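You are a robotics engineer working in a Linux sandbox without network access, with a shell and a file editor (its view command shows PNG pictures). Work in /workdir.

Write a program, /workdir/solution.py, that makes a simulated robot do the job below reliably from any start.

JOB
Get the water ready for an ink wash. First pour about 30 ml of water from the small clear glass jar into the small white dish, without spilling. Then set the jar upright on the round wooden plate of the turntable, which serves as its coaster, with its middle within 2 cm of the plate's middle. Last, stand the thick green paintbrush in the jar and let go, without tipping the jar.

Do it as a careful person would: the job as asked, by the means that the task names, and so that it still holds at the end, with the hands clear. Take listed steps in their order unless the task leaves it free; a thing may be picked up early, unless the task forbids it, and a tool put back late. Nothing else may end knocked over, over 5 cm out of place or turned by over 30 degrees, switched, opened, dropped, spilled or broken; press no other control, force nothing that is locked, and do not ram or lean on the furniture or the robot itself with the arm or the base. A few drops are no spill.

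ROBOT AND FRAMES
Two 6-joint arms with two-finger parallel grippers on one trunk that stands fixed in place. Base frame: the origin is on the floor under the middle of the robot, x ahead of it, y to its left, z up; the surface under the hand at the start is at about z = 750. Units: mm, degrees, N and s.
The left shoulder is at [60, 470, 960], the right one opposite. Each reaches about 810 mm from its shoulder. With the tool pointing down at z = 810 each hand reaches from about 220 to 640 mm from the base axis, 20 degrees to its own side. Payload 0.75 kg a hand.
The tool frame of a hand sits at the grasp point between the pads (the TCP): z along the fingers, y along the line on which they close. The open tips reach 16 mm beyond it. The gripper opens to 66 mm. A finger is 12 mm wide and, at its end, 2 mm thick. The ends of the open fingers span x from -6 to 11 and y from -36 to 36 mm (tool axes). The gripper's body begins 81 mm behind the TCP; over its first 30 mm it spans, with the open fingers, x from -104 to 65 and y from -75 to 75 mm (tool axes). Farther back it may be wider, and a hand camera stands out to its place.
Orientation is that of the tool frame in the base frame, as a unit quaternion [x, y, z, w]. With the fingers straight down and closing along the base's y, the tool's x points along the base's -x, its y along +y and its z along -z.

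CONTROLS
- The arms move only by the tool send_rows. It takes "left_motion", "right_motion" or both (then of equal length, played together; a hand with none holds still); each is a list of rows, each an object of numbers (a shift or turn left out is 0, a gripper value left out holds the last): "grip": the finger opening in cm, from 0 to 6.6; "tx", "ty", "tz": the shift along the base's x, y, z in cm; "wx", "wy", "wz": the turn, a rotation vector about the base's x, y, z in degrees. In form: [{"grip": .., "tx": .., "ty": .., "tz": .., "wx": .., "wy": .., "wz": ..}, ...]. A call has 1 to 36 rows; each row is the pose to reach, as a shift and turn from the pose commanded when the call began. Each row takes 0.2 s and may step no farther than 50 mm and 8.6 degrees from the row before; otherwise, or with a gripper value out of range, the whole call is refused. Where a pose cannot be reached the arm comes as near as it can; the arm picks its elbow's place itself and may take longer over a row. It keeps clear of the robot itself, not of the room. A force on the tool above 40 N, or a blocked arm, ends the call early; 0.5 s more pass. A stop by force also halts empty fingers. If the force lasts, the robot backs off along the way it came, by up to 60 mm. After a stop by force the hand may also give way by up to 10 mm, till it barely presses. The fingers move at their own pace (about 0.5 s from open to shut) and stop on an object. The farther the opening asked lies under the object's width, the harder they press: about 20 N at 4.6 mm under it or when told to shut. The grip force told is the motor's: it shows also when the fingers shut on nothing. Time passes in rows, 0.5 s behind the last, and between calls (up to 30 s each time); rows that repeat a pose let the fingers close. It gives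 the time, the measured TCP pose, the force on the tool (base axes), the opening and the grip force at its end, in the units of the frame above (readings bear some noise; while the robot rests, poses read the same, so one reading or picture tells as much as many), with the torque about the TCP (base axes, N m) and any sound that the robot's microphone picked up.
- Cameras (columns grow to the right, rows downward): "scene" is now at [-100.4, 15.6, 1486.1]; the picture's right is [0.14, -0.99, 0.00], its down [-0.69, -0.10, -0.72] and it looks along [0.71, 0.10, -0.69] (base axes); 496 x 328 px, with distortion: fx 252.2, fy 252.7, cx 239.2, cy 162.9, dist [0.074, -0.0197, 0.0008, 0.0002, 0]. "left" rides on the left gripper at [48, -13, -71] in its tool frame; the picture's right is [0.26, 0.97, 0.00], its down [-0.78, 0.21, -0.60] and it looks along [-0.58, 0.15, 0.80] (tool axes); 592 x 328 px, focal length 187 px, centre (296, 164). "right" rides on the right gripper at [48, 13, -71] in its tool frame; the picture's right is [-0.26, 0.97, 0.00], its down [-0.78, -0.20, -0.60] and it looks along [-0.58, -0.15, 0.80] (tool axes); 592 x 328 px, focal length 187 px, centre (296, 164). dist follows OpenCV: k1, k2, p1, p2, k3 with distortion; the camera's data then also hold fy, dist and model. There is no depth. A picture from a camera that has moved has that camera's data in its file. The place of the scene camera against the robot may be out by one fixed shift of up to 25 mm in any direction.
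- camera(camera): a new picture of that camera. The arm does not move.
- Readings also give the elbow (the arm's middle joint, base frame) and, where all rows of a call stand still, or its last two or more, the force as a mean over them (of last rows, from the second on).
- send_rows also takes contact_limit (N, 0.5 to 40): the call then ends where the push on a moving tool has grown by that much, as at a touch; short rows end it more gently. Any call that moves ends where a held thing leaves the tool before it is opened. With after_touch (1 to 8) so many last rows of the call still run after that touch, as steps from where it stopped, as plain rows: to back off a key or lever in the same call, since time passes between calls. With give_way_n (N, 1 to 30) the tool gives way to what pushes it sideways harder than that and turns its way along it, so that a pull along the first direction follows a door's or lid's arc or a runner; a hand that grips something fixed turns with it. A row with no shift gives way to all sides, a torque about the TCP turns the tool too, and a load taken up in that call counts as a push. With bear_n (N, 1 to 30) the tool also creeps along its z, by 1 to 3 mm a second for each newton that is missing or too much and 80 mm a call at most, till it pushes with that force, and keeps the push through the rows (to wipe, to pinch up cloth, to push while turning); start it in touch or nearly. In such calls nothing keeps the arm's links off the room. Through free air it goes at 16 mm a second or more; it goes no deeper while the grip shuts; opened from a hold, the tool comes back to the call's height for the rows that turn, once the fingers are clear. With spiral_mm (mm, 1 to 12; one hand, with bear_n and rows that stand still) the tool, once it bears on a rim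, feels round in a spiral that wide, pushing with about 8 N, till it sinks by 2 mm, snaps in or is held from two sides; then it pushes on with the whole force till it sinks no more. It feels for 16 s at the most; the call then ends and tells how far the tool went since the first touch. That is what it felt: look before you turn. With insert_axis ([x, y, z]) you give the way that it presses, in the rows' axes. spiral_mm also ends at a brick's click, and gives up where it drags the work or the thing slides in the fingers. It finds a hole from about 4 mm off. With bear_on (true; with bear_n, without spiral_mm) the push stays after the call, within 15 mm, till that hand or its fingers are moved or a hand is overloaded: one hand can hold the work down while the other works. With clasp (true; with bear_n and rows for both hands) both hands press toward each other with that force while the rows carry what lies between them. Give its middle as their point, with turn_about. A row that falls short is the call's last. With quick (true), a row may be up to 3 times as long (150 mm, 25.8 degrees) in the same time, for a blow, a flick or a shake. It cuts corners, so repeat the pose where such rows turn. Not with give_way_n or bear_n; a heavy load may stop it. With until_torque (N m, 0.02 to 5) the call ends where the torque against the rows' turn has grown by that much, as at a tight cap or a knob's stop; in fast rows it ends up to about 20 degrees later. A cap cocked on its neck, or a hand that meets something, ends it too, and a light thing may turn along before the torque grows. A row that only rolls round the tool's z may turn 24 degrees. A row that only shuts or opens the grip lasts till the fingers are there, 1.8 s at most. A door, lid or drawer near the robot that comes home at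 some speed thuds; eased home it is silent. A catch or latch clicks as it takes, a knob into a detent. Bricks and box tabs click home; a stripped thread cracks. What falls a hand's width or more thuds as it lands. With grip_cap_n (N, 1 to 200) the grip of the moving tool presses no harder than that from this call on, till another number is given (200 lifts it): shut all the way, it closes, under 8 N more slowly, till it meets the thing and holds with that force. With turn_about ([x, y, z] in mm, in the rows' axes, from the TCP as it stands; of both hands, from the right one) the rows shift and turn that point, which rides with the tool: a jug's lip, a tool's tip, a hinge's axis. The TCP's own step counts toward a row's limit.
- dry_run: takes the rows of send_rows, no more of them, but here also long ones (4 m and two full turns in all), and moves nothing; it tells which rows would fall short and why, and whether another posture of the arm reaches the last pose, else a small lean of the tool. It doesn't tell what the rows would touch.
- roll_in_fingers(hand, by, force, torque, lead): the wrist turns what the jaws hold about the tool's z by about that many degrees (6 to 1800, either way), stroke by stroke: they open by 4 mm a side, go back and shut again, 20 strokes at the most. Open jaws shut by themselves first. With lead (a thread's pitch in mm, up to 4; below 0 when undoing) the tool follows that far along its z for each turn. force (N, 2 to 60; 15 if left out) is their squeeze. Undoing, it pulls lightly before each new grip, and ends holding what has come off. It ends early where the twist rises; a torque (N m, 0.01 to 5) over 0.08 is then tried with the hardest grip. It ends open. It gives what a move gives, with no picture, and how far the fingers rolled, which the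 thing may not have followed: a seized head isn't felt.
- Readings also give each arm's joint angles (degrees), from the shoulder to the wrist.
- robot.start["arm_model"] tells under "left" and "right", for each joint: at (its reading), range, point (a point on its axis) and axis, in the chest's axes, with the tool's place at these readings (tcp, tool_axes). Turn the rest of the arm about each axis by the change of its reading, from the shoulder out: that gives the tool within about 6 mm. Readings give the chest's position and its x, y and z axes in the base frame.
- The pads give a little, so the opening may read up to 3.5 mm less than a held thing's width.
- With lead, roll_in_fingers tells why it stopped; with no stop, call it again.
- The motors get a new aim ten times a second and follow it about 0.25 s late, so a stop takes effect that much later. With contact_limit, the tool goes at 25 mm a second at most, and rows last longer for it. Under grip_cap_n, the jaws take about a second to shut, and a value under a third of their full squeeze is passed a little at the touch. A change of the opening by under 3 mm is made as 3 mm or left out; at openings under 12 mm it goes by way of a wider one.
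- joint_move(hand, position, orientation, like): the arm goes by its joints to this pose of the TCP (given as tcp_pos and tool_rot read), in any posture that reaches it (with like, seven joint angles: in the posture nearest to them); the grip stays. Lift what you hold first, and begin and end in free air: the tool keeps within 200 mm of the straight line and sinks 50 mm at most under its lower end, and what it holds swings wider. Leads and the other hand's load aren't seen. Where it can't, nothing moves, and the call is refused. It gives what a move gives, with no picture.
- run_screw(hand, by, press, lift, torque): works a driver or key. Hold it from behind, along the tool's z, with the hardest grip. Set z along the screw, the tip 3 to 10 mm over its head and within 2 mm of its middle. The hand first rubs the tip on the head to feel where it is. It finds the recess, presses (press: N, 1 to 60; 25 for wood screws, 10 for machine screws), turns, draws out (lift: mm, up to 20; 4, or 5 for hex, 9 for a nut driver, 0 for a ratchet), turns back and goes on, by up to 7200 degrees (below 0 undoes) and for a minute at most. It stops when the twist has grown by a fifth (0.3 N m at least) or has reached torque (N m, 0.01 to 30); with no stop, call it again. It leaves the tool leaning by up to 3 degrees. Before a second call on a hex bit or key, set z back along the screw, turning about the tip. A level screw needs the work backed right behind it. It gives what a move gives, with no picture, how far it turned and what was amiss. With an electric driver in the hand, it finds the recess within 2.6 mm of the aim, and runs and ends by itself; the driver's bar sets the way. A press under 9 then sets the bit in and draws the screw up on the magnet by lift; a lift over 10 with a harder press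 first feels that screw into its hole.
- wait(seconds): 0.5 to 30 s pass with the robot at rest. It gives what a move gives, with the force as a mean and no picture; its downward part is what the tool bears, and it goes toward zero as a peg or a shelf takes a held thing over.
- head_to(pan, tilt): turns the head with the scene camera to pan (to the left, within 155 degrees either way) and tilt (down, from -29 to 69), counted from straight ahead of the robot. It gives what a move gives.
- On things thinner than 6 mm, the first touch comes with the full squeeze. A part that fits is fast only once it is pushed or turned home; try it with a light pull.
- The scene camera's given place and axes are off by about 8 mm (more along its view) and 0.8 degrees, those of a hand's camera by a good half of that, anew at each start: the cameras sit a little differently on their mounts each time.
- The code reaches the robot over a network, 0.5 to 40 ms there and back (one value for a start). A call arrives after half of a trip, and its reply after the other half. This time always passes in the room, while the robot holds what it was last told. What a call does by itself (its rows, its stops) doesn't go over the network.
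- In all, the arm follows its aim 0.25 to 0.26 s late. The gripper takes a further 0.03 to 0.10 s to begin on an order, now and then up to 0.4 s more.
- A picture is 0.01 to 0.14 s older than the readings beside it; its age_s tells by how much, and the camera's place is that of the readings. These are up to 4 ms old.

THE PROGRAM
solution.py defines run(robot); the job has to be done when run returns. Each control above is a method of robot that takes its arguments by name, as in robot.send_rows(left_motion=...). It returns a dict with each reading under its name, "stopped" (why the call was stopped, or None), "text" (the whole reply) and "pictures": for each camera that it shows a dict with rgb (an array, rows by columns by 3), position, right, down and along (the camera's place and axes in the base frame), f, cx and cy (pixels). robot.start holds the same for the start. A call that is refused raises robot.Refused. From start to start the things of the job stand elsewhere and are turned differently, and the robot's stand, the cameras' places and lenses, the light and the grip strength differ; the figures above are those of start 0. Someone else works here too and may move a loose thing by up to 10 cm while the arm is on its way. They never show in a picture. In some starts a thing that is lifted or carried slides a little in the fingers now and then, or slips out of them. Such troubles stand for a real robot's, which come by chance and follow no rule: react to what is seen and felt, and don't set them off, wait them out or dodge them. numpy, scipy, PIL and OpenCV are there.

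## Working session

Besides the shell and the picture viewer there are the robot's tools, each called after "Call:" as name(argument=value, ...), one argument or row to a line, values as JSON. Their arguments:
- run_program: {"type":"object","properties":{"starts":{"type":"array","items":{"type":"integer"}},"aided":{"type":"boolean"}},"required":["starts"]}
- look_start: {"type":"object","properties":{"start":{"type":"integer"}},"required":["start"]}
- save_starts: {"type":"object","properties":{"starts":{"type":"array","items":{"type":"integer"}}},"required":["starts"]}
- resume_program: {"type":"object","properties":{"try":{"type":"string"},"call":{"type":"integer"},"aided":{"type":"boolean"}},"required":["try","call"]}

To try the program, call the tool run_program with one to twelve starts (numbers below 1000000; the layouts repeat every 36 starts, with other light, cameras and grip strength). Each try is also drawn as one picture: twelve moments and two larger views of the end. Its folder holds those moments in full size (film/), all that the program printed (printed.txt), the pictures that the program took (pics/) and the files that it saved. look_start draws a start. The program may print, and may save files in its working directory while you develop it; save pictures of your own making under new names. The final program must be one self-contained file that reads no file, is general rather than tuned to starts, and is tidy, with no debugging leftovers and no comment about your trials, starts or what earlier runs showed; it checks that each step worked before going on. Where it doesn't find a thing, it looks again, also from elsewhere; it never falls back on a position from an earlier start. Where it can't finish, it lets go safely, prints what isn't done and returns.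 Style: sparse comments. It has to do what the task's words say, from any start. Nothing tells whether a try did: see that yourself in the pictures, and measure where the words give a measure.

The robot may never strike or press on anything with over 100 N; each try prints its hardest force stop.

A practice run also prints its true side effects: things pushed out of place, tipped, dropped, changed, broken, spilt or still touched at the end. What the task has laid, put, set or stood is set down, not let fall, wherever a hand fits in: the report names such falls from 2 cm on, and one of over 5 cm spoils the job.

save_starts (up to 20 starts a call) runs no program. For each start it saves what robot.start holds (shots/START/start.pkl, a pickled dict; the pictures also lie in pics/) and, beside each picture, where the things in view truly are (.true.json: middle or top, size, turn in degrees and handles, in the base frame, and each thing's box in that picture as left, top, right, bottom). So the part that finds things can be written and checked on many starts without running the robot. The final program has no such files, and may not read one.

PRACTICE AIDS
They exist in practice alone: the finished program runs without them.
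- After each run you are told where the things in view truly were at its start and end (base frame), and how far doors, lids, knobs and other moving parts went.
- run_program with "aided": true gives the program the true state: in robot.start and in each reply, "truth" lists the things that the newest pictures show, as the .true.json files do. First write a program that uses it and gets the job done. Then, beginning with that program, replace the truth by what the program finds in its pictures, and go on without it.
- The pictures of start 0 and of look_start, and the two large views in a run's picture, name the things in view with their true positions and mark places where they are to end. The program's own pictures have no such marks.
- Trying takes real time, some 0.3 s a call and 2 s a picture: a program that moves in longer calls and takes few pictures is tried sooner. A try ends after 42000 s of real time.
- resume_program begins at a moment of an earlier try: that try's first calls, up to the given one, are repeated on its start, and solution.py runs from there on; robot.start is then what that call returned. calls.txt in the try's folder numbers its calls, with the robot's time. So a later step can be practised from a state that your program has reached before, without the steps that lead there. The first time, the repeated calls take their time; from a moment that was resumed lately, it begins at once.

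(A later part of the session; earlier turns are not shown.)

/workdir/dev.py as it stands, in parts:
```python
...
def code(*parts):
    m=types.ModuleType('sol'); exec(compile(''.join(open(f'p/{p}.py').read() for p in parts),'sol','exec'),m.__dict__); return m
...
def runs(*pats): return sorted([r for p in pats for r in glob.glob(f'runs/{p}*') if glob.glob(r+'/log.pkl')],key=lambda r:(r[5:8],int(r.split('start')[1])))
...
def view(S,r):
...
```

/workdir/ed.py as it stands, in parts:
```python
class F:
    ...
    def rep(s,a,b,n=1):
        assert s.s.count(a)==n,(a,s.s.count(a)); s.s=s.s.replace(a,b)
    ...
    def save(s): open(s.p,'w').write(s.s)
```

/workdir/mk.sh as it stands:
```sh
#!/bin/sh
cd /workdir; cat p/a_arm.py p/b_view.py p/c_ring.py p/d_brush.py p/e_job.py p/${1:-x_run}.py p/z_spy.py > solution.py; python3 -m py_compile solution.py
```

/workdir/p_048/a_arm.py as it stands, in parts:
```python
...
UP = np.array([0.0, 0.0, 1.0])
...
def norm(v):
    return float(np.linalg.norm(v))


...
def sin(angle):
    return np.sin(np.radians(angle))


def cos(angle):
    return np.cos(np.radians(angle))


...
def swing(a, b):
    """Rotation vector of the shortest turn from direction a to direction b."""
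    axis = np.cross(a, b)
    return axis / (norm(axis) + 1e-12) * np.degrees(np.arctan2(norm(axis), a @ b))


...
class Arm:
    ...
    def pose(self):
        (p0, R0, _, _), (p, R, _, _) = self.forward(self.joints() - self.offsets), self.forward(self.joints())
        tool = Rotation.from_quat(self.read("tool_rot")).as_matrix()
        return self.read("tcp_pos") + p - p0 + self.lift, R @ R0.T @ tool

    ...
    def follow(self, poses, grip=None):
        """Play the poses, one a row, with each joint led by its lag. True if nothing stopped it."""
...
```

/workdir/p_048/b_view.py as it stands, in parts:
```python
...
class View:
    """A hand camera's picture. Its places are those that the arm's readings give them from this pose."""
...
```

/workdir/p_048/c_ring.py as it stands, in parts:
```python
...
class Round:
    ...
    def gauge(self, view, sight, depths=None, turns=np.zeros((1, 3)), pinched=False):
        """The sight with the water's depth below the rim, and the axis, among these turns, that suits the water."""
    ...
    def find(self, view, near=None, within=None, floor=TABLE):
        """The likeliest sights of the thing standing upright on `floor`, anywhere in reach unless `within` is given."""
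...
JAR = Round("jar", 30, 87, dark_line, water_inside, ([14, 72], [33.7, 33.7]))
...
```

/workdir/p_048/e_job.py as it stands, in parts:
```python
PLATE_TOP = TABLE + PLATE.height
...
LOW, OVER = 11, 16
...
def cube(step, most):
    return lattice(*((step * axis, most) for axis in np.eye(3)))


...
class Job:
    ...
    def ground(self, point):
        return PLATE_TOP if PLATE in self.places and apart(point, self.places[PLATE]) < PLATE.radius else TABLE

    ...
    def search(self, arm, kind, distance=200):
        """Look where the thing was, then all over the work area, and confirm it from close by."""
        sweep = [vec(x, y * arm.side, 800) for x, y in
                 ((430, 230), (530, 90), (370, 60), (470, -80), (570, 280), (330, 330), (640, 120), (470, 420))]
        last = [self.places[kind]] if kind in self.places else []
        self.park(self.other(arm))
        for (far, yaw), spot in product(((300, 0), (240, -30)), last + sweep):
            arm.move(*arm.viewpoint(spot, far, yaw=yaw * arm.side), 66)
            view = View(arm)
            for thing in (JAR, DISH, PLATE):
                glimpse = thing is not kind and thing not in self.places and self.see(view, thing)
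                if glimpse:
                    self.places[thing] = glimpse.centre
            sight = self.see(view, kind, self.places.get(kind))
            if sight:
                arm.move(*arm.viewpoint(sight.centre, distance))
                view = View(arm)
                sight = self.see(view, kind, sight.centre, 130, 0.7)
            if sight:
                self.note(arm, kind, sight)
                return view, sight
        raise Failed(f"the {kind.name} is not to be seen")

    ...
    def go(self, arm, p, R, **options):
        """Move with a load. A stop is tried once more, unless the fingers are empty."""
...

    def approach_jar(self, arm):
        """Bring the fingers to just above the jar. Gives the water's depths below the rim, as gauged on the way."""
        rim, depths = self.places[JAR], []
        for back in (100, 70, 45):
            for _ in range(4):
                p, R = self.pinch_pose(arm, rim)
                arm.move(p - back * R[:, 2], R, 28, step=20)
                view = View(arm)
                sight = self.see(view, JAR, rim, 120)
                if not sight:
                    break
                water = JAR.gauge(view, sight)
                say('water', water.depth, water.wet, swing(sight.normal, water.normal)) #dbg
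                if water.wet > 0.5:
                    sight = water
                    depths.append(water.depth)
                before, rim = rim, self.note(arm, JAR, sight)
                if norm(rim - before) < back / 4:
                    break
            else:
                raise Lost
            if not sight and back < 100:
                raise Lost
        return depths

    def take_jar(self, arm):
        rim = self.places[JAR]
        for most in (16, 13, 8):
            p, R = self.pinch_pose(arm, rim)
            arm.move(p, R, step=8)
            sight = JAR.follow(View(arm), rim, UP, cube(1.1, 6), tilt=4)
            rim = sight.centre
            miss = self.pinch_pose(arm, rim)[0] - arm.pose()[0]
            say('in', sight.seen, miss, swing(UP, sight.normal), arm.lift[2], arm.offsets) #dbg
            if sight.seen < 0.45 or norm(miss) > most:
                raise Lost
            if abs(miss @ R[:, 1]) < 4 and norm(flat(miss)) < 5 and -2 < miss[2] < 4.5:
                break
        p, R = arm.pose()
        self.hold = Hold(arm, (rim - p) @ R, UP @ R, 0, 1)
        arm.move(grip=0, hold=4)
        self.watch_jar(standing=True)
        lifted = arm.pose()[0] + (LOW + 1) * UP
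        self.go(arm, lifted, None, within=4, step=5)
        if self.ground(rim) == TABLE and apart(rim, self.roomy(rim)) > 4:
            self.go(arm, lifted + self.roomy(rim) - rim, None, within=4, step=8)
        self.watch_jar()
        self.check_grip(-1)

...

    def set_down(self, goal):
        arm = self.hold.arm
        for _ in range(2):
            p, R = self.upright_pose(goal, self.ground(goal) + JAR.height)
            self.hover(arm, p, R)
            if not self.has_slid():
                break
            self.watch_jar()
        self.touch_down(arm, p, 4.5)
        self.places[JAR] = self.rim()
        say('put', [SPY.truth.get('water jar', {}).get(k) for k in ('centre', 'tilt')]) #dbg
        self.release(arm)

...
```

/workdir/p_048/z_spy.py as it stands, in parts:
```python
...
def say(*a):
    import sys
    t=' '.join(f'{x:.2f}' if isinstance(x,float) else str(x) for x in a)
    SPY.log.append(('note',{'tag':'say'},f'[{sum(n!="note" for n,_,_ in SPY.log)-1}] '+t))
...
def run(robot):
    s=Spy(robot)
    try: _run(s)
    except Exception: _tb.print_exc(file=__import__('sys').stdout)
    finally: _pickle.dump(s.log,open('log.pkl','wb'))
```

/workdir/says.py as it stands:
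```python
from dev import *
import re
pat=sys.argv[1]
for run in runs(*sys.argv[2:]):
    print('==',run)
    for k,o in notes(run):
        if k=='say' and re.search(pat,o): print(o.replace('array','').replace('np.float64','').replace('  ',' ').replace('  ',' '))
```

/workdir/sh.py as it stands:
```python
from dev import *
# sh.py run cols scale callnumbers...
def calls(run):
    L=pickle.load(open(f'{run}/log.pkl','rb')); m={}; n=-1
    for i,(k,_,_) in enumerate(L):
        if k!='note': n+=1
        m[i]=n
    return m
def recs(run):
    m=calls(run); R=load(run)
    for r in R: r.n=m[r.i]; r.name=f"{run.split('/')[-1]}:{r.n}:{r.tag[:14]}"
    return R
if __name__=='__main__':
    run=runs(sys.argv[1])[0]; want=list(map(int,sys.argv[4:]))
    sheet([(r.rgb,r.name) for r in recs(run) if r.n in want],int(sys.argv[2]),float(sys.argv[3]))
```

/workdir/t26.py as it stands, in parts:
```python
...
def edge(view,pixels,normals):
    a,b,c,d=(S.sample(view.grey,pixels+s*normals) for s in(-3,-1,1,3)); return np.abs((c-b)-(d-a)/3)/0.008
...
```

View /workdir/v/a.png

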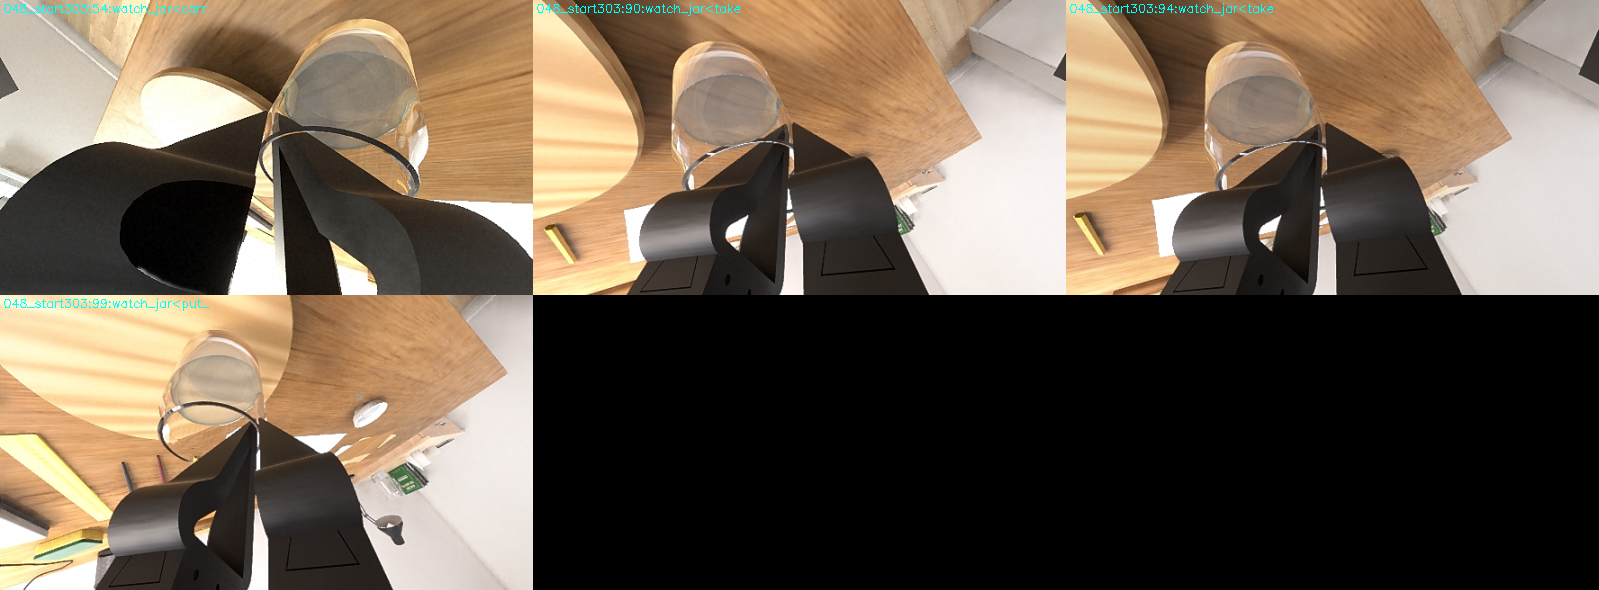

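```bash
cd /workdir && PYTHONPATH=. python3 - <<'E'
from ed import F
f=F('p/e_job.py')
f.rep('''    def set_down(self, goal):
        arm = self.hold.arm
        for _ in range(2):
''','''    def lift_clear(self):
        """A jar that has slid down onto the plate would turn it, if it were moved sideways there."""
        arm, rim, tilt = self.hold.arm, self.rim(), self.tilt()
        gap = rim[2] - JAR.height * cos(tilt) - 35 * sin(tilt) - PLATE_TOP
        say('gap', gap, tilt) #dbg
        if self.ground(rim) == PLATE_TOP and gap < 4:
            self.go(arm, arm.pose()[0] + (LOW - gap) * UP, None, within=4, step=5)

    def set_down(self, goal):
        arm = self.hold.arm
        for _ in range(2):
            self.lift_clear()
''')
f.save()
E
python3 final.py && ./mk.sh; python3 says.py 'held|RECOVER|put|leg' 048_start347 | cut -c1-200 | head -24; python3 t52.py 048
```

```text
undefined set()
unused {None, '__init__', 'run', '_'}
unused attrs set()
1240 lines
== runs/048_start347
[25] held 0.52 [-6.6 28.5 -8.7] axis [-30.1 -14.9 -46.5] tilt 3.02 w 5.50 wet 0.49 38.47 true [[494.0, 100.0, 795.0], 3]
[28] held 0.38 [ -6. 25.5 -11.6] axis [-27.1 -17.9 -47.2] tilt 2.99 w 5.50 wet 0.61 41.22 true [[494.0, 99.0, 808.0], 3]
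[31] leg [504.3 140.1 813.6] 11.00 [ 2. -2.4 7.9]
[32] held 0.63 [ 1.6 27.4 6.1] axis [-27.8 -18.1 -46.7] tilt 0.47 w 2.90 wet 0.65 40.09 true [[507.0, 138.0, 794.0], 0]
[32] RECOVER [' File "solution.py", line 796, in check_grip', ' raise Lost'] ['attempt', 'work', 'pour', 'dip', 'carry', 'check_grip']
[36] held 0.73 [ 2.8 28.7 11.4] axis [-29.4 -9.1 -48.3] tilt 9.09 w 2.50 wet 0.56 38.86 true [[505.0, 131.0, 798.0], 9]
[37] RECOVER [' File "solution.py", line 653, in go', ' raise Lost'] ['attempt', 'free_hands', 'put_aside', 'set_down', 'hover', 'go']
[66] held 0.52 [ -5.9 26.4 -13.7] axis [-22.9 -15.8 -50.1] tilt 4.84 w 5.00 wet 0.57 50.05 true [[509.0, 120.0, 796.0], 5]
[69] held 0.52 [ -5.8 26.3 -13.9] axis [-23.3 -16.6 -49.6] tilt 4.28 w 5.00 wet 0.50 42.17 true [[509.0, 120.0, 807.0], 4]
[70] leg [509. 149.5 813.6] 11.00 [-1.7 -0.3 1.4]
[71] held 0.40 [ -6. 26. -13.] axis [-25.5 -17.2 -48.3] tilt 2.81 w 5.00 wet 0.48 39.51 true [[507.0, 156.0, 806.0], 2]
[72] leg [513.2 185.2 777. ] 11.00 [ 0.2 -1. 1.2]
[73] held 0.56 [ -4.8 26.6 -10.8] axis [-22. -15.9 -50.5] tilt 4.46 w 4.30 wet 0.61 36.87 true [[517.0, 189.0, 807.0], 5]
[75] held 0.61 [ -3.9 26.6 -11.7] axis [-24. -16.1 -49.5] tilt 27.50 w 4.30 wet 0.63 31.26 true [[524.0, 217.0, 819.0], 26]
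[77] held 0.56 [ -3.8 26.6 -11.7] axis [-24. -16.1 -49.5] tilt 43.90 w 4.30 wet 0 None true [[530.0, 222.0, 818.0], 43]
[80] held 0.54 [ -4.2 26.5 -12.4] axis [-22.2 -18.5 -49.5] tilt 32.78 w 4.30 wet 0.50 38.79 true [[528.0, 219.0, 818.0], 34]
[82] held 0.50 [ -2.5 27. -11.3] axis [-19.2 -15.6 -51.7] tilt 4.28 w 3.90 wet 0.65 42.04 true [[516.0, 190.0, 805.0], 5]
[88] put [[514.0, 193.0, 795.0], 1]
[116] held 0.47 [ -5. 26.7 -10.3] axis [-27.9 -14.1 -48. ] tilt 0.80 w 4.60 wet 0.58 44.91 true [[514.0, 192.0, 795.0], 1]
[119] held 0.47 [-4.2 26.8 -9.3] axis [-24.8 -14.4 -49.6] tilt 2.79 w 4.30 wet 0.51 43.56 true [[516.0, 192.0, 806.0], 3]
[120] leg [502.8 126.7 835.2] 11.00 [-0.1 1.9 -2.3]
[121] held 0.40 [-4.2 26.5 -9.1] axis [-24.8 -14.3 -49.6] tilt 0.24 w 4.20 wet 0.64 43.56 true [[505.0, 135.0, 803.0], 2]
[122] leg [492.9 66.5 821.5] 11.00 [-0.4 1.1 -1.8]
048:23 29/27  048:87 31/34  048:303 28/25  048:307 31/28  048:331 31/26  048:343 27/20  048:347 26/23  
 7 [29.  26.1 39.1] [1.7 4.  0.6] diff -2.887907142857141 2.8500637131259916 0.779014727810233
```

Call:
run_program(
  starts=[303,87,15,51,339,311],
  aided=true,
)

```text
start 303: the program ran to its end; ended at 294 s after 214 calls; force stops 0; side effects: none; picture: runs/049_start303/film.png
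truly, at the start (base frame, mm): water jar middle [402.0, 96.0, 794.0], turned -1.0 degrees; mixing dish middle [547.0, 302.0, 765.0], turned -78.0 degrees; turntable top [470.0, -150.0, 795.0], turned -90.0 degrees; ink brush middle [470.0, -300.0, 756.0], turned -90.0 degrees; turntable plate middle [470.0, -150.0, 788.0], turned to -0.0 degrees (shut 0.0, open 360.0)
truly, at the end (base frame, mm): water jar middle [470.0, -151.0, 839.0], turned -18.0 degrees; mixing dish middle [547.0, 302.0, 765.0], turned -78.0 degrees; turntable top [470.0, -150.0, 795.0], turned -94.0 degrees; ink brush middle [473.0, -132.0, 880.0], turned -30.0 degrees; turntable plate middle [470.0, -150.0, 788.0], turned to -3.6 degrees (shut 0.0, open 360.0)
truly, parts that move: turntable plate turns from 0 (shut) to 360 (open) degrees: -0 at the start, -3.6 to -0 on the way, -3.6 at the end
The dish holds about 31 ml.
   STOP 122 stopped in row 7 (right hand): the held thing left the tool; the commanded pose is now the measured one
recover 122 ['place_brush', 'go']
recover 152 ['place_brush', 'take_brush', 'go']

start 87: the program ran to its end; ended at 307 s after 220 calls; force stops 0; side effects: none; picture: runs/049_start87/film.png
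truly, at the start (base frame, mm): water jar middle [402.0, 96.0, 794.0], turned -1.0 degrees; mixing dish middle [547.0, 302.0, 765.0], turned -78.0 degrees; turntable top [470.0, -150.0, 795.0], turned -90.0 degrees; ink brush middle [470.0, -300.0, 756.0], turned -90.0 degrees; turntable plate middle [470.0, -150.0, 788.0], turned to -0.0 degrees (shut 0.0, open 360.0)
truly, at the end (base frame, mm): water jar middle [466.0, -148.0, 839.0], turned -15.0 degrees; mixing dish middle [547.0, 302.0, 765.0], turned -78.0 degrees; turntable top [470.0, -150.0, 795.0], turned -83.0 degrees; ink brush middle [474.0, -131.0, 880.0], turned -133.0 degrees; turntable plate middle [470.0, -150.0, 788.0], turned to 7.4 degrees (shut 0.0, open 360.0)
truly, parts that move: turntable plate turns from 0 (shut) to 360 (open) degrees: -0 at the start, -0.6 to 7.4 on the way, 7.4 at the end
The dish holds about 29 ml.
   STOP 121 stopped in row 12 (right hand): the held thing left the tool; the commanded pose is now the measured one
recover 121 ['place_brush', 'go']
recover 153 ['place_brush', 'take_brush', 'go']

start 15: the program ran to its end; ended at 984 s after 601 calls; force stops 0; side effects: none; picture: runs/049_start15/film.png
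truly, at the start (base frame, mm): water jar middle [402.0, 96.0, 794.0], turned -1.0 degrees; mixing dish middle [547.0, 302.0, 765.0], turned -78.0 degrees; turntable top [470.0, -150.0, 795.0], turned -90.0 degrees; ink brush middle [470.0, -300.0, 756.0], turned -90.0 degrees; turntable plate middle [470.0, -150.0, 788.0], turned to -0.0 degrees (shut 0.0, open 360.0)
truly, at the end (base frame, mm): water jar middle [469.0, -150.0, 839.0], turned -17.0 degrees; mixing dish middle [547.0, 302.0, 765.0], turned -78.0 degrees; turntable top [470.0, -150.0, 795.0], turned -87.0 degrees; ink brush middle [478.0, -133.0, 880.0], turned -82.0 degrees; turntable plate middle [470.0, -150.0, 788.0], turned to 3.5 degrees (shut 0.0, open 360.0)
truly, parts that move: turntable plate turns from 0 (shut) to 360 (open) degrees: -0 at the start, -1.8 to 4.5 on the way, 3.5 at the end
recover 77 ['pour', 'take_jar']
recover 94 ['pour', 'take_jar']
recover 111 ['pour', 'take_jar']
recover 128 ['pour', 'take_jar']
recover 145 ['pour', 'take_jar']
recover 162 ['pour', 'take_jar']
recover 181 ['pour', 'take_jar']
recover 198 ['pour', 'take_jar']
recover 215 ['pour', 'take_jar']
recover 232 ['pour', 'take_jar']
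recover 249 ['pour', 'take_jar']
recover 266 ['pour', 'take_jar']
recover 283 ['pour', 'take_jar']
recover 300 ['pour', 'take_jar']
recover 317 ['pour', 'take_jar']
recover 334 ['pour', 'take_jar']
recover 351 ['pour', 'take_jar']
recover 368 ['pour', 'take_jar']
recover 385 ['pour', 'take_jar']
recover 402 ['pour', 'take_jar']
recover 419 ['pour', 'take_jar']
recover 436 ['pour', 'take_jar']
recover 453 ['pour', 'take_jar']
The dish holds about 34 ml.

start 51: the program ran to its end; ended at 217 s after 155 calls; force stops 0; side effects: none; picture: runs/049_start51/film.png
truly, at the start (base frame, mm): water jar middle [402.0, 96.0, 794.0], turned -1.0 degrees; mixing dish middle [547.0, 302.0, 765.0], turned -78.0 degrees; turntable top [470.0, -150.0, 795.0], turned -90.0 degrees; ink brush middle [470.0, -300.0, 756.0], turned -90.0 degrees; turntable plate middle [470.0, -150.0, 788.0], turned to -0.0 degrees (shut 0.0, open 360.0)
truly, at the end (base frame, mm): water jar middle [470.0, -152.0, 839.0], turned -19.0 degrees; mixing dish middle [547.0, 302.0, 765.0], turned -78.0 degrees; turntable top [470.0, -150.0, 795.0], turned -94.0 degrees; ink brush middle [475.0, -134.0, 880.0], turned -83.0 degrees; turntable plate middle [470.0, -150.0, 788.0], turned to -3.7 degrees (shut 0.0, open 360.0)
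truly, parts that move: turntable plate turns from 0 (shut) to 360 (open) degrees: -0 at the start, -3.8 to 0.1 on the way, -3.7 at the end
The dish holds about 35 ml.

start 339: the program ran to its end; ended at 210 s after 144 calls; force stops 0; side effects: none; picture: runs/049_start339/film.png
truly, at the start (base frame, mm): water jar middle [402.0, 96.0, 794.0], turned -1.0 degrees; mixing dish middle [547.0, 302.0, 765.0], turned -78.0 degrees; turntable top [470.0, -150.0, 795.0], turned -90.0 degrees; ink brush middle [470.0, -300.0, 756.0], turned -90.0 degrees; turntable plate middle [470.0, -150.0, 788.0], turned to -0.0 degrees (shut 0.0, open 360.0)
truly, at the end (base frame, mm): water jar middle [470.0, -150.0, 839.0], turned -17.0 degrees; mixing dish middle [547.0, 302.0, 765.0], turned -78.0 degrees; turntable top [470.0, -150.0, 795.0], turned -90.0 degrees; ink brush middle [478.0, -133.0, 880.0], turned -81.0 degrees; turntable plate middle [470.0, -150.0, 788.0], turned to 0.4 degrees (shut 0.0, open 360.0)
truly, parts that move: turntable plate turns from 0 (shut) to 360 (open) degrees: -0 at the start, -0.8 to 0.6 on the way, 0.4 at the end
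The dish holds about 29 ml.

start 311: the program ran to its end; ended at 213 s after 143 calls; force stops 0; side effects: none; picture: runs/049_start311/film.png
truly, at the start (base frame, mm): water jar middle [496.0, 102.0, 794.0], turned -28.0 degrees; mixing dish middle [550.0, 289.0, 765.0], turned -49.0 degrees; turntable top [520.0, -100.0, 795.0], turned -90.0 degrees; ink brush middle [520.0, -250.0, 756.0], turned -90.0 degrees; turntable plate middle [520.0, -100.0, 788.0], turned to -0.0 degrees (shut 0.0, open 360.0)
truly, at the end (base frame, mm): water jar middle [523.0, -99.0, 839.0], turned -58.0 degrees; mixing dish middle [550.0, 289.0, 765.0], turned -49.0 degrees; turntable top [520.0, -100.0, 795.0], turned -97.0 degrees; ink brush middle [528.0, -81.0, 880.0], turned -84.0 degrees
truly, parts that move: turntable plate turns from 0 (shut) to 360 (open) degrees: -0 at the start, -7.4 to 0.1 on the way, -7.3 at the end
The dish holds about 30 ml.
```

```bash
cd /workdir && python3 says.py '.' 049_start15 | cut -c1-200 | sed -n '18,62p'; python3 says.py ' in |water' 049_start15 | cut -c1-150 | tail -14; rm -f v/a.png; python3 sh.py 049_start15 3 0.9 73 75 77 90 92 94
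```

```text
[37] held 0.54 [ -4.8 25.1 -11.4] axis [-27.8 -16.4 -47.4] tilt 42.46 w 5.30 wet 0 None true [[529.0, 233.0, 816.0], 42]
[37] tilt 42.46 42 jar-dish error [-2.6 -0.9 -0.2] [ 9.5 -3.1 0. ]
[38] ready 45.94 46 brim 52.20 peak 62.67 depth 36.48 amount 30
[40] held 0.56 [ -5.5 25.3 -11.7] axis [-25.7 -17.8 -48. ] tilt 33.82 w 5.30 wet 0.58 45.16 true [[525.0, 232.0, 813.0], 35]
[42] held 0.56 [ -5.9 25.5 -10.8] axis [-25.8 -17.2 -48.2] tilt 0.57 w 5.10 wet 0.52 48.44 true [[517.0, 207.0, 805.0], 1]
[42] dish 0.76 [-6.1 -5.7 5.3]
[42] EARLY 0.78 0.74 13.41 23.33
[43] leg [500.7 149.8 838.1] 11.00 [-1.2 -0.2 -0.8]
[44] held 0.49 [ -6. 25.6 -10.6] axis [-25.6 -17.2 -48.3] tilt 0.37 w 5.30 wet 0.62 48.44 true [[499.0, 148.0, 804.0], 1]
[45] leg [484. 90.5 827. ] 11.00 [ 0.5 1.6 -2.4]
[46] held 0.50 [ -6. 25.6 -10.2] axis [-25.8 -16.7 -48.4] tilt 0.58 w 5.30 wet 0.50 47.80 true [[484.0, 92.0, 802.0], 1]
[47] leg [467.3 31.1 816. ] 11.00 [ 0.9 0.4 -1.4]
[48] held 0.47 [ -5.7 25.6 -10.4] axis [-25.9 -16.4 -48.4] tilt 0.36 w 5.10 wet 0.52 47.49 true [[468.0, 32.0, 804.0], 1]
[49] leg [442.6 15.4 805. ] 11.00 [ 0.5 0.5 -3.1]
[50] held 0.47 [ -5.8 25.5 -10.3] axis [-26. -16.5 -48.3] tilt 0.67 w 5.30 wet 0.54 47.24 true [[443.0, 17.0, 802.0], 2]
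[52] leg [433.9 -87.5 794. ] 61.00 [-0.2 1.7 -1.8]
[53] held 0.45 [ -5.8 25.4 -10.6] axis [-25.4 -17.1 -48.5] tilt 0.87 w 5.10 wet 0.53 48.44 true [[435.0, -84.0, 854.0], 1]
[53] plate 0.64 [-3.5 -8.3 1.2] [ 0.3 0.6 35.2] short 68.00
[53] gap 14.92 0.87
[59] down [6.4 2.4 0.4] 6.10
[59] put [[439.0, -92.0, 839.0], 1]
[65] GAUGE 0.98 13.19 24.14
[71] water 44.64 0.71 [ 0. 0.4 -0. ]
[73] water 45.01 0.53 [-0.2 1.6 0. ]
[75] water 44.91 0.46 [-0.3 1.2 0. ]
[77] in 0.35 [-2.5 4.1 -2.8] [ 2.9 4.4 -0. ] -1.27 [ 0. 0.6 -0.7 -0.4 1.7 -3.7]
[77] RECOVER [' File "solution.py", line 730, in take_jar', ' raise Lost'] ['attempt', 'work', 'pour', 'take_jar']
[82] GAUGE 0.98 13.15 24.30
[88] water 44.86 0.62 [-0. 0.2 0. ]
[90] water 45.39 0.58 [-0.6 1.1 0. ]
[92] water 45.02 0.57 [-0.2 1.1 0. ]
[94] in 0.38 [-2.5 3.6 -3.8] [ 2.4 5.8 -0. ] 0.32 [ 0. 0.5 -0.7 -0.5 1.8 -3.9]
[94] RECOVER [' File "solution.py", line 730, in take_jar', ' raise Lost'] ['attempt', 'work', 'pour', 'take_jar']
[99] GAUGE 0.99 13.12 24.43
[105] water 44.76 0.69 [-0. 0.3 0. ]
[107] water 44.90 0.59 [-0.4 1.3 0. ]
[109] water 45.13 0.51 [-0.1 0.8 0. ]
[111] in 0.35 [ 1.4 3. -4.3] [ 2.7 2. -0. ] -0.04 [ 0. 0.6 -0.7 -0.6 1.8 -4. ]
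[111] RECOVER [' File "solution.py", line 730, in take_jar', ' raise Lost'] ['attempt', 'work', 'pour', 'take_jar']
[116] GAUGE 0.97 13.16 24.25
[122] water 44.81 0.66 [-0. 0.3 0. ]
[124] water 44.86 0.61 [-0.2 1.7 0. ]
[126] water 44.69 0.51 [-0. 1.1 0. ]
[128] in 0.33 [ 3.6 1.5 -6.4] [-1.3 1.9 0. ] 0.18 [ 0. 0.6 -0.7 -0.6 1.7 -4.1]
[128] RECOVER [' File "solution.py", line 730, in take_jar', ' raise Lost'] ['attempt', 'work', 'pour', 'take_jar']
[436] RECOVER [' File "solution.py", line 730, in take_jar', ' raise Lost'] ['attempt', 'work', 'pour', 'take_jar']
[447] water 44.92 0.64 [-0.2 0.3 0. ]
[449] water 46.19 0.58 [-0.7 1. -0. ]
[451] water 44.75 0.53 [-0.2 1.2 0. ]
[453] in 0.40 [-3.6 4.8 -4.1] [ 1.9 7.4 -0. ] 0.30 [ 0. 0.4 -0.5 -0.7 1.7 -3.6]
[453] RECOVER [' File "solution.py", line 730, in take_jar', ' raise Lost'] ['attempt', 'work', 'pour', 'take_jar']
[464] water 45.45 0.64 [-0.3 0.4 0. ]
[466] water 45.14 0.66 [-0.3 1.6 0. ]
[468] water 45.34 0.52 [-0.3 0.9 0. ]
[470] in 0.50 [-2.3 1.4 -0.3] [ 0.9 -2.3 0. ] 0.07 [ 0. 0.4 -0.4 -0.7 1.6 -3.6]
[526] water 48.39 0.82 [-0.4 0.5 0. ]
[528] water 48.51 0.78 [-0.4 1. -0. ]
[530] water 48.22 0.67 [-0.3 0.7 -0. ]
[532] in 0.92 [-0.1 -0.1 1.2] [-0.9 -1.5 0. ] -0.42 [ 0. 0.5 0.3 -2. -1.3 -2.6]
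```

View /workdir/v/a.png

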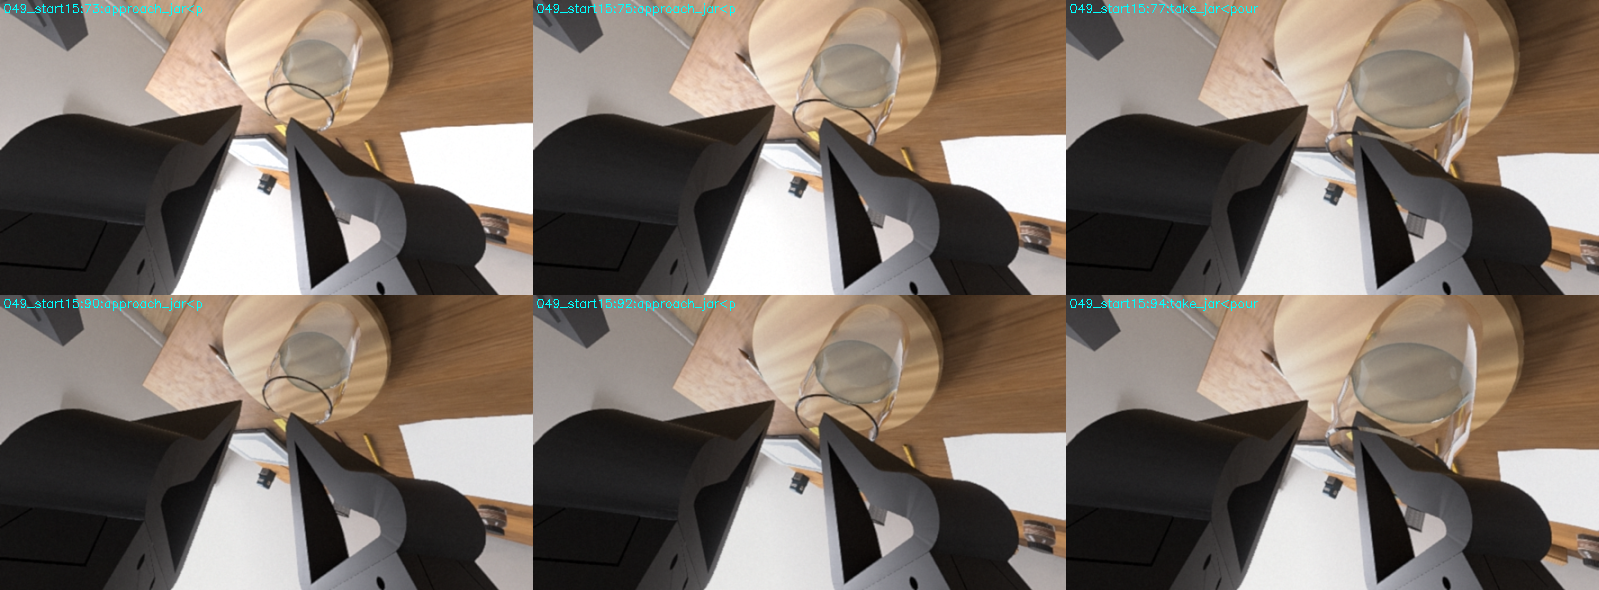

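```bash
cd /workdir && cat > t88.py <<'E'
from sh import *
import re,types
from multiprocessing import Pool
S=code('a_arm','b_view','c_ring','d_brush','e_job')
S.say=lambda *a:None; S.SPY=types.SimpleNamespace(truth={})
def one(run):
    R=recs(run); out=[]
    for a,b in zip(R,R[1:]):
        if a.tag.startswith('approach_jar') and b.tag.startswith('take_jar'):
            va,vb=view(S,a),view(S,b)
            T=np.array(b.T['water jar']['centre'],float); floor=750 if T[2]<815 else 794
            ss=S.JAR.find(va,T,60,floor)
            if not ss: continue
            s=max(ss,key=lambda s:s.seen); w=S.JAR.gauge(va,s); s=w if w.wet>.5 else s
            # same correction in both views
            vb.arm.offsets,vb.arm.lift=va.arm.offsets,va.arm.lift; vb=S.View(vb.arm)
            rim=s.centre
            r=S.JAR.follow(vb,rim,S.UP,S.cube(1.1,6),tilt=4)
            g=S.JAR.gauge(vb,r)
            g2=S.JAR.gauge(vb,s._replace(normal=S.UP))
            lean=S.norm(S.swing(-S.UP,vb.tool[:,2]))
            out.append((f'{run[5:]}:{b.n}',lean,r.seen,*(r.centre-rim),g.seen,g.wet,*(g.centre-rim),g2.seen,g2.wet,*(g2.centre-rim)))
    return out
with Pool(2) as P: O=sum(P.map(one,runs(*sys.argv[1:]),1),[])
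pickle.dump(O,open('v/t88.pkl','wb'))
for o in O:
    if o[2]<.62: print('%s lean%.0f | s%.2f %.0f %.0f %.0f | s%.2f w%.2f %.0f %.0f %.0f | s%.2f w%.2f %.0f %.0f %.0f'%o)
A=np.array([o[1:] for o in O]); g=A[:,1]>=.62
print(len(A),g.sum(),A[g].mean(0).round(2).tolist(),A[g].std(0).round(2).tolist())
E
time python3 t88.py 049 048 044
```

```text
044_start58:25 lean33 | s0.61 -1 2 2 | s0.59 w0.50 -0 1 1 | s0.61 w0.74 1 0 -0
048_start23:23 lean33 | s0.57 -0 1 1 | s0.54 w0.66 1 1 0 | s0.50 w0.59 1 1 -0
048_start331:23 lean32 | s0.59 -2 1 4 | s0.53 w0.38 -1 1 4 | s0.42 w0.72 1 -1 1
048_start347:23 lean33 | s0.59 1 -2 1 | s0.47 w0.63 1 -1 0 | s0.47 w0.65 0 -0 -0
048_start347:60 lean33 | s0.56 3 -2 -1 | s0.52 w0.75 2 -1 -0 | s0.56 w0.57 1 -0 -0
049_start15:23 lean33 | s0.61 -0 2 1 | s0.59 w0.49 -1 2 1 | s0.52 w0.57 1 1 -1
049_start15:77 lean38 | s0.35 -3 5 -2 | s0.33 w0.49 -3 4 -4 | s0.30 w0.68 0 -1 -2
049_start15:94 lean39 | s0.38 -2 4 -2 | s0.33 w0.47 -1 4 -2 | s0.24 w0.72 1 -0 -1
049_start15:111 lean39 | s0.35 0 6 -1 | s0.38 w0.20 1 5 -2 | s0.23 w0.80 1 -1 -2
049_start15:128 lean39 | s0.33 3 3 -4 | s0.28 w0.55 3 3 -4 | s0.28 w0.68 1 -1 -1
049_start15:145 lean39 | s0.28 1 2 -4 | s0.26 w0.58 1 2 -5 | s0.23 w0.67 -0 -1 -2
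049_start15:162 lean39 | s0.30 3 3 -4 | s0.28 w0.59 3 2 -5 | s0.28 w0.73 1 -1 -1
049_start15:179 lean39 | s0.45 1 -0 2 | s0.36 w0.82 1 -0 1 | s0.36 w0.69 1 -0 1
049_start15:198 lean39 | s0.35 1 3 -3 | s0.26 w0.56 0 3 -3 | s0.24 w0.75 1 -0 -1
049_start15:215 lean39 | s0.40 -3 4 -2 | s0.30 w0.54 -1 3 -4 | s0.28 w0.68 1 -1 -2
049_start15:232 lean39 | s0.23 -4 0 -5 | s0.21 w0.52 -3 0 -5 | s0.24 w0.78 0 -0 -1
049_start15:249 lean39 | s0.30 9 -7 -7 | s0.28 w0.49 7 -6 -6 | s0.35 w0.73 1 -1 -0
049_start15:266 lean39 | s0.33 -0 4 -2 | s0.33 w0.55 -1 3 -2 | s0.30 w0.71 0 -0 -1
049_start15:283 lean39 | s0.29 -2 -0 -6 | s0.10 w0.79 0 -0 -8 | s0.26 w0.73 1 -1 -1
049_start15:300 lean39 | s0.36 -3 5 -1 | s0.35 w0.44 -1 4 -2 | s0.38 w0.74 0 -1 -1
049_start15:317 lean39 | s0.30 1 2 -3 | s0.26 w0.58 0 1 -3 | s0.35 w0.78 1 -0 -1
049_start15:334 lean38 | s0.33 -2 -2 -3 | s0.28 w0.57 -2 -2 -3 | s0.31 w0.78 1 -0 -1
049_start15:351 lean39 | s0.33 2 0 -4 | s0.28 w0.57 1 0 -4 | s0.30 w0.78 1 -1 -2
049_start15:368 lean39 | s0.35 -4 2 2 | s0.23 w0.58 -3 0 1 | s0.30 w0.83 1 -1 -2
049_start15:385 lean39 | s0.35 1 3 -3 | s0.24 w0.68 1 3 -4 | s0.31 w0.70 0 -1 -1
049_start15:402 lean39 | s0.35 1 4 -2 | s0.30 w0.56 -0 4 -3 | s0.31 w0.71 0 -1 -1
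049_start15:419 lean39 | s0.36 -7 5 5 | s0.30 w0.31 -7 4 4 | s0.30 w0.75 1 -1 -1
049_start15:436 lean37 | s0.36 0 -2 -3 | s0.28 w0.81 0 -1 -2 | s0.35 w0.69 1 -1 -1
049_start15:453 lean39 | s0.49 -4 6 3 | s0.40 w0.48 -3 6 2 | s0.31 w0.75 1 -1 -1
049_start15:470 lean39 | s0.50 -2 3 2 | s0.33 w0.76 -0 1 -2 | s0.30 w0.67 0 -0 -1
049_start51:23 lean33 | s0.56 2 -0 -0 | s0.50 w0.67 1 0 0 | s0.56 w0.55 1 -1 -0
049_start303:25 lean33 | s0.50 2 -2 1 | s0.33 w0.54 2 -2 0 | s0.49 w0.61 1 -0 -1
049_start311:23 lean33 | s0.59 -1 1 1 | s0.36 w0.79 0 -0 -0 | s0.42 w0.79 1 -0 -1
049_start339:23 lean33 | s0.56 -0 1 1 | s0.57 w0.47 -1 1 1 | s0.43 w0.84 1 -0 -2
81 47 [29.82, 0.79, -0.48, -0.26, 0.86, 0.76, 0.52, -0.11, -0.23, 0.35, 0.74, 0.53, 0.66, -0.17, -0.42] [1.79, 0.08, 0.82, 1.1, 0.76, 0.09, 0.08, 0.96, 0.81, 0.81, 0.11, 0.07, 0.59, 0.42, 0.46]
real	0m38.820s
user	1m6.912s
sys	0m4.923s
```

```bash
cd /workdir && PYTHONPATH=. python3 - <<'E'
from ed import F
f=F('p/e_job.py')
f.rep('''            sight = JAR.follow(View(arm), rim, UP, cube(1.1, 6), tilt=4)
            rim = sight.centre
''','''            view = View(arm)
            sight = JAR.follow(view, rim, UP, cube(1.1, 6), tilt=4)
            if sight.seen < 0.6:
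                # Seen nearly edge on, the rim tells less than the water's edge.
                water = JAR.gauge(view, sight._replace(centre=rim, normal=UP))
                sight = water if water.wet > 0.55 else sight
            rim = sight.centre
''')
f.rep("say('in', sight.seen, miss","say('in', sight.seen, sight.wet, miss")
f.rep("if sight.seen < 0.45 or norm(miss) > most:","if max(sight.seen, sight.wet) < 0.45 or norm(miss) > most:")
f.save()
E
python3 final.py && ./mk.sh; python3 says.py 'held|RECOVER|put|leg|ready|GAUGE|EARLY' 049_start15 | cut -c1-200 | tail -28; cat p/x_resume.py; python3 says.py 'width|RECOVER|aside|down' 049_start303 049_start87 | cut -c1-200
```

```text
undefined set()
unused {None, '__init__', 'run', '_'}
unused attrs set()
1245 lines
[481] held 0.40 [-5.7 25.7 -6.6] axis [-29.7 -15.6 -46.5] tilt 0.46 w 5.80 wet 0.61 48.39 true [[479.0, 81.0, 804.0], 1]
[482] leg [494.1 146. 800.5] 11.00 [1.3 0.1 3.1]
[483] held 0.47 [-5.6 25.8 -6.9] axis [-29.8 -15.7 -46.4] tilt 0.16 w 5.80 wet 0.72 48.35 true [[496.0, 143.0, 807.0], 1]
[484] leg [508.9 205.7 777. ] 11.00 [-0.5 -0.4 2.2]
[485] held 0.54 [-5.7 25.9 -6.8] axis [-30. -15.3 -46.4] tilt 0.26 w 5.80 wet 0.62 48.49 true [[509.0, 202.0, 806.0], 1]
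[487] held 0.43 [-5.5 25.6 -6.4] axis [-30.3 -15. -46.3] tilt 27.91 w 5.80 wet 0.62 48.01 true [[525.0, 230.0, 817.0], 28]
[489] held 0.47 [-5.5 25.7 -6.7] axis [-30.3 -15. -46.3] tilt 48.04 w 5.80 wet 0 None true [[527.0, 240.0, 816.0], 48]
[490] ready 52.08 52 brim 58.03 peak 63.82 depth 45.34 amount 5.72
[492] held 0.43 [-5.3 25.7 -7.6] axis [-30.1 -15.9 -46.1] tilt 34.34 w 5.80 wet 0.52 50.56 true [[524.0, 236.0, 815.0], 36]
[494] held 0.56 [-5.7 25.8 -7. ] axis [-29.7 -15.8 -46.4] tilt 0.24 w 5.80 wet 0.59 52.92 true [[517.0, 208.0, 803.0], 1]
[494] EARLY 0.78 0.83 10.28 35.60
[495] leg [500. 148.8 836.8] 11.00 [-0.1 -0.2 -0.5]
[496] held 0.43 [-5.6 25.7 -6.5] axis [-29.9 -15.3 -46.4] tilt 1.39 w 5.80 wet 0.58 52.37 true [[500.0, 145.0, 804.0], 2]
[497] leg [483.8 86.1 826.1] 11.00 [-0.5 1.4 -2.4]
[498] held 0.45 [-5.7 25.7 -6.4] axis [-29.7 -15.3 -46.5] tilt 0.22 w 5.80 wet 0.78 52.50 true [[483.0, 86.0, 802.0], 1]
[499] leg [467.7 23.4 815.4] 11.00 [ 1.3 1.3 -1.9]
[500] held 0.42 [-5.1 25.5 -7. ] axis [-30.5 -14.8 -46.2] tilt 0.94 w 5.80 wet 0.62 51.49 true [[469.0, 23.0, 803.0], 1]
[501] leg [444.5 8. 804.7] 11.00 [-0.6 -1.1 -2.5]
[502] held 0.42 [-5.5 25.8 -6.5] axis [-29.8 -15.2 -46.5] tilt 0.77 w 5.80 wet 0.58 52.27 true [[445.0, 5.0, 802.0], 0]
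[504] leg [ 435.3 -102.1 794. ] 61.00 [ 0.2 1.9 -4.1]
[505] held 0.49 [-5.6 25.9 -6.8] axis [-29.8 -15.3 -46.5] tilt 0.27 w 5.80 wet 0.61 52.90 true [[435.0, -101.0, 852.0], 1]
[510] put [[438.0, -106.0, 839.0], 0]
[516] GAUGE 0.99 10.56 34.45
[534] held 0.63 [ -3.9 -25.1 -10.1] axis [-23.5 17. -49.4] tilt 2.51 w 4.10 wet 0.52 49.00 true [[438.0, -102.0, 840.0], 2]
[537] held 0.61 [ -3.6 -24.9 -10.2] axis [-24.2 16.5 -49.3] tilt 2.59 w 4.10 wet 0.55 46.34 true [[437.0, -102.0, 852.0], 2]
[538] leg [ 474.9 -162.5 794. ] 12.00 [-0.9 -0.1 -1.4]
[539] held 0.59 [ -4.6 -25.4 -9.3] axis [-22.6 16.7 -49.9] tilt 1.71 w 4.10 wet 0.58 52.81 true [[469.0, -155.0, 850.0], 1]
[544] put [[469.0, -150.0, 839.0], 1]
MODEL0={'arm_model': {'left': {'at': [50.01, 7.53, 0.0, 69.55, 0.0, 103.58, 49.87], 'range': [[-175.0, 175.0], [-104.0, 70.0], [0.0, 0.0], [2.0, 178.0], [-175.0, 175.0], [-105.0, 126.0], [-175.0, 175.0]], 'point': [[60.0, 470.0, -48.0], [60.0, 470.0, 0.0], [60.0, 470.0, 0.0], [123.2, 394.7, 289.6], [248.5, 245.3, 334.4], [311.1, 170.6, 356.7], [310.3, 171.6, 252.0]], 'axis': [[0.0, 0.0, -1.0], [0.7662, 0.6426, 0.0], [0.0, 0.0, 0.0], [0.7662, 0.6426, 0.0], [-0.6263, 0.7468, -0.2237], [0.7662, 0.6426, 0.0], [0.0074, -0.0088, 0.9999]], 'slides': [False, False, False, False, False, False, False], 'tcp': [309.7, 172.4, 157.0], 'tool_axes': [[-1.0, 0.0017, 0.0066], [0.0018, 1.0, 0.0087], [-0.0066, 0.0088, -0.9999]]}, 'right': {'at': [53.07, 22.17, 0.0, 66.32, -0.09, 92.23, 52.96], 'range': [[-175.0, 175.0], [-104.0, 70.0], [0.0, 0.0], [2.0, 178.0], [-175.0, 175.0], [-105.0, 126.0], [-175.0, 175.0]], 'point': [[60.0, -470.0, -48.1], [60.0, -470.0, 0.0], [60.0, -470.0, 0.0], [161.2, -335.4, 255.3], [281.3, -175.6, 260.6], [341.4, -95.7, 263.2], [340.7, -96.8, 158.5]], 'axis': [[0.0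, 0.0, 1.0], [-0.7994, 0.6008, 0.0], [0.0, 0.0, 0.0], [-0.7994, 0.6008, 0.0], [0.6006, 0.7991, 0.0263], [-0.7993, 0.6009, -0.0015], [-0.0064, -0.011, -0.9999]], 'slides': [False, False, False, False, False, False, False], 'tcp': [340.2, -97.9, 63.5], 'tool_axes': [[-1.0, -0.001, 0.0056], [-0.0011, 0.9999, -0.011], [-0.0056, -0.011, -0.9999]]}}, 'chest position': [-0.0, 0.1, 960.2]}

def run(robot):
    job = Job(robot); job.done.add(POURING); job.places[DISH]=vec(*robot.truth.get('mixing dish',{}).get('centre',[500,300,765]))
    job.right.move(grip=30,hold=2)
    job.attempt(job.work, 5)
== runs/049_start87
[59] down [3.6 1.1 0.7] 4.56
[93] down [-1.7 2.9 -0.5] 7.11
[112] aside -1.79 [57.2 -3.4 0. ] [-2.7 -0.2 -0.6]
[118] down [ 1.9 1.1 -5.4] 3.19
[120] width 9.40
[121] RECOVER [' File "solution.py", line 653, in go', ' raise Lost'] ['attempt', 'work', 'place_brush', 'go']
[143] aside -2.02 [57.3 2.1 0. ] [-2.5 0.1 -1.9]
[151] down [-2.5 -1.8 -6.3] 5.49
[153] RECOVER [' File "solution.py", line 653, in go', ' raise Lost'] ['attempt', 'work', 'place_brush', 'take_brush', 'go']
[180] aside -1.54 [57.3 2.4 0. ] [-2.8 1.1 -1.2]
[188] down [-2.7 -1.6 -6.3] 3.19
[190] width 9.70
== runs/049_start303
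[59] down [ 2.2 -1.7 6.1] 5.17
[92] down [0.6 0.3 1.2] 6.01
[111] aside -2.29 [57.2 -4. 0. ] [-0.7 -0.1 0.3]
[119] down [-5. 2.1 -7.4] 3.40
[121] width 9.90
[122] RECOVER [' File "solution.py", line 653, in go', ' raise Lost'] ['attempt', 'work', 'place_brush', 'go']
[146] aside -2.47 [56.7 8.4 0. ] [ 0.5 -1.8 1. ]
[150] down [6.3 2.3 8.6] 3.31
[152] RECOVER [' File "solution.py", line 653, in go', ' raise Lost'] ['attempt', 'work', 'place_brush', 'take_brush', 'go']
[175] aside -2.46 [56.7 8.5 0. ] [-1.4 -0.2 -0.5]
[184] down [ 0.1 -2.1 -7.7] 6.31
[186] width 9.90
```

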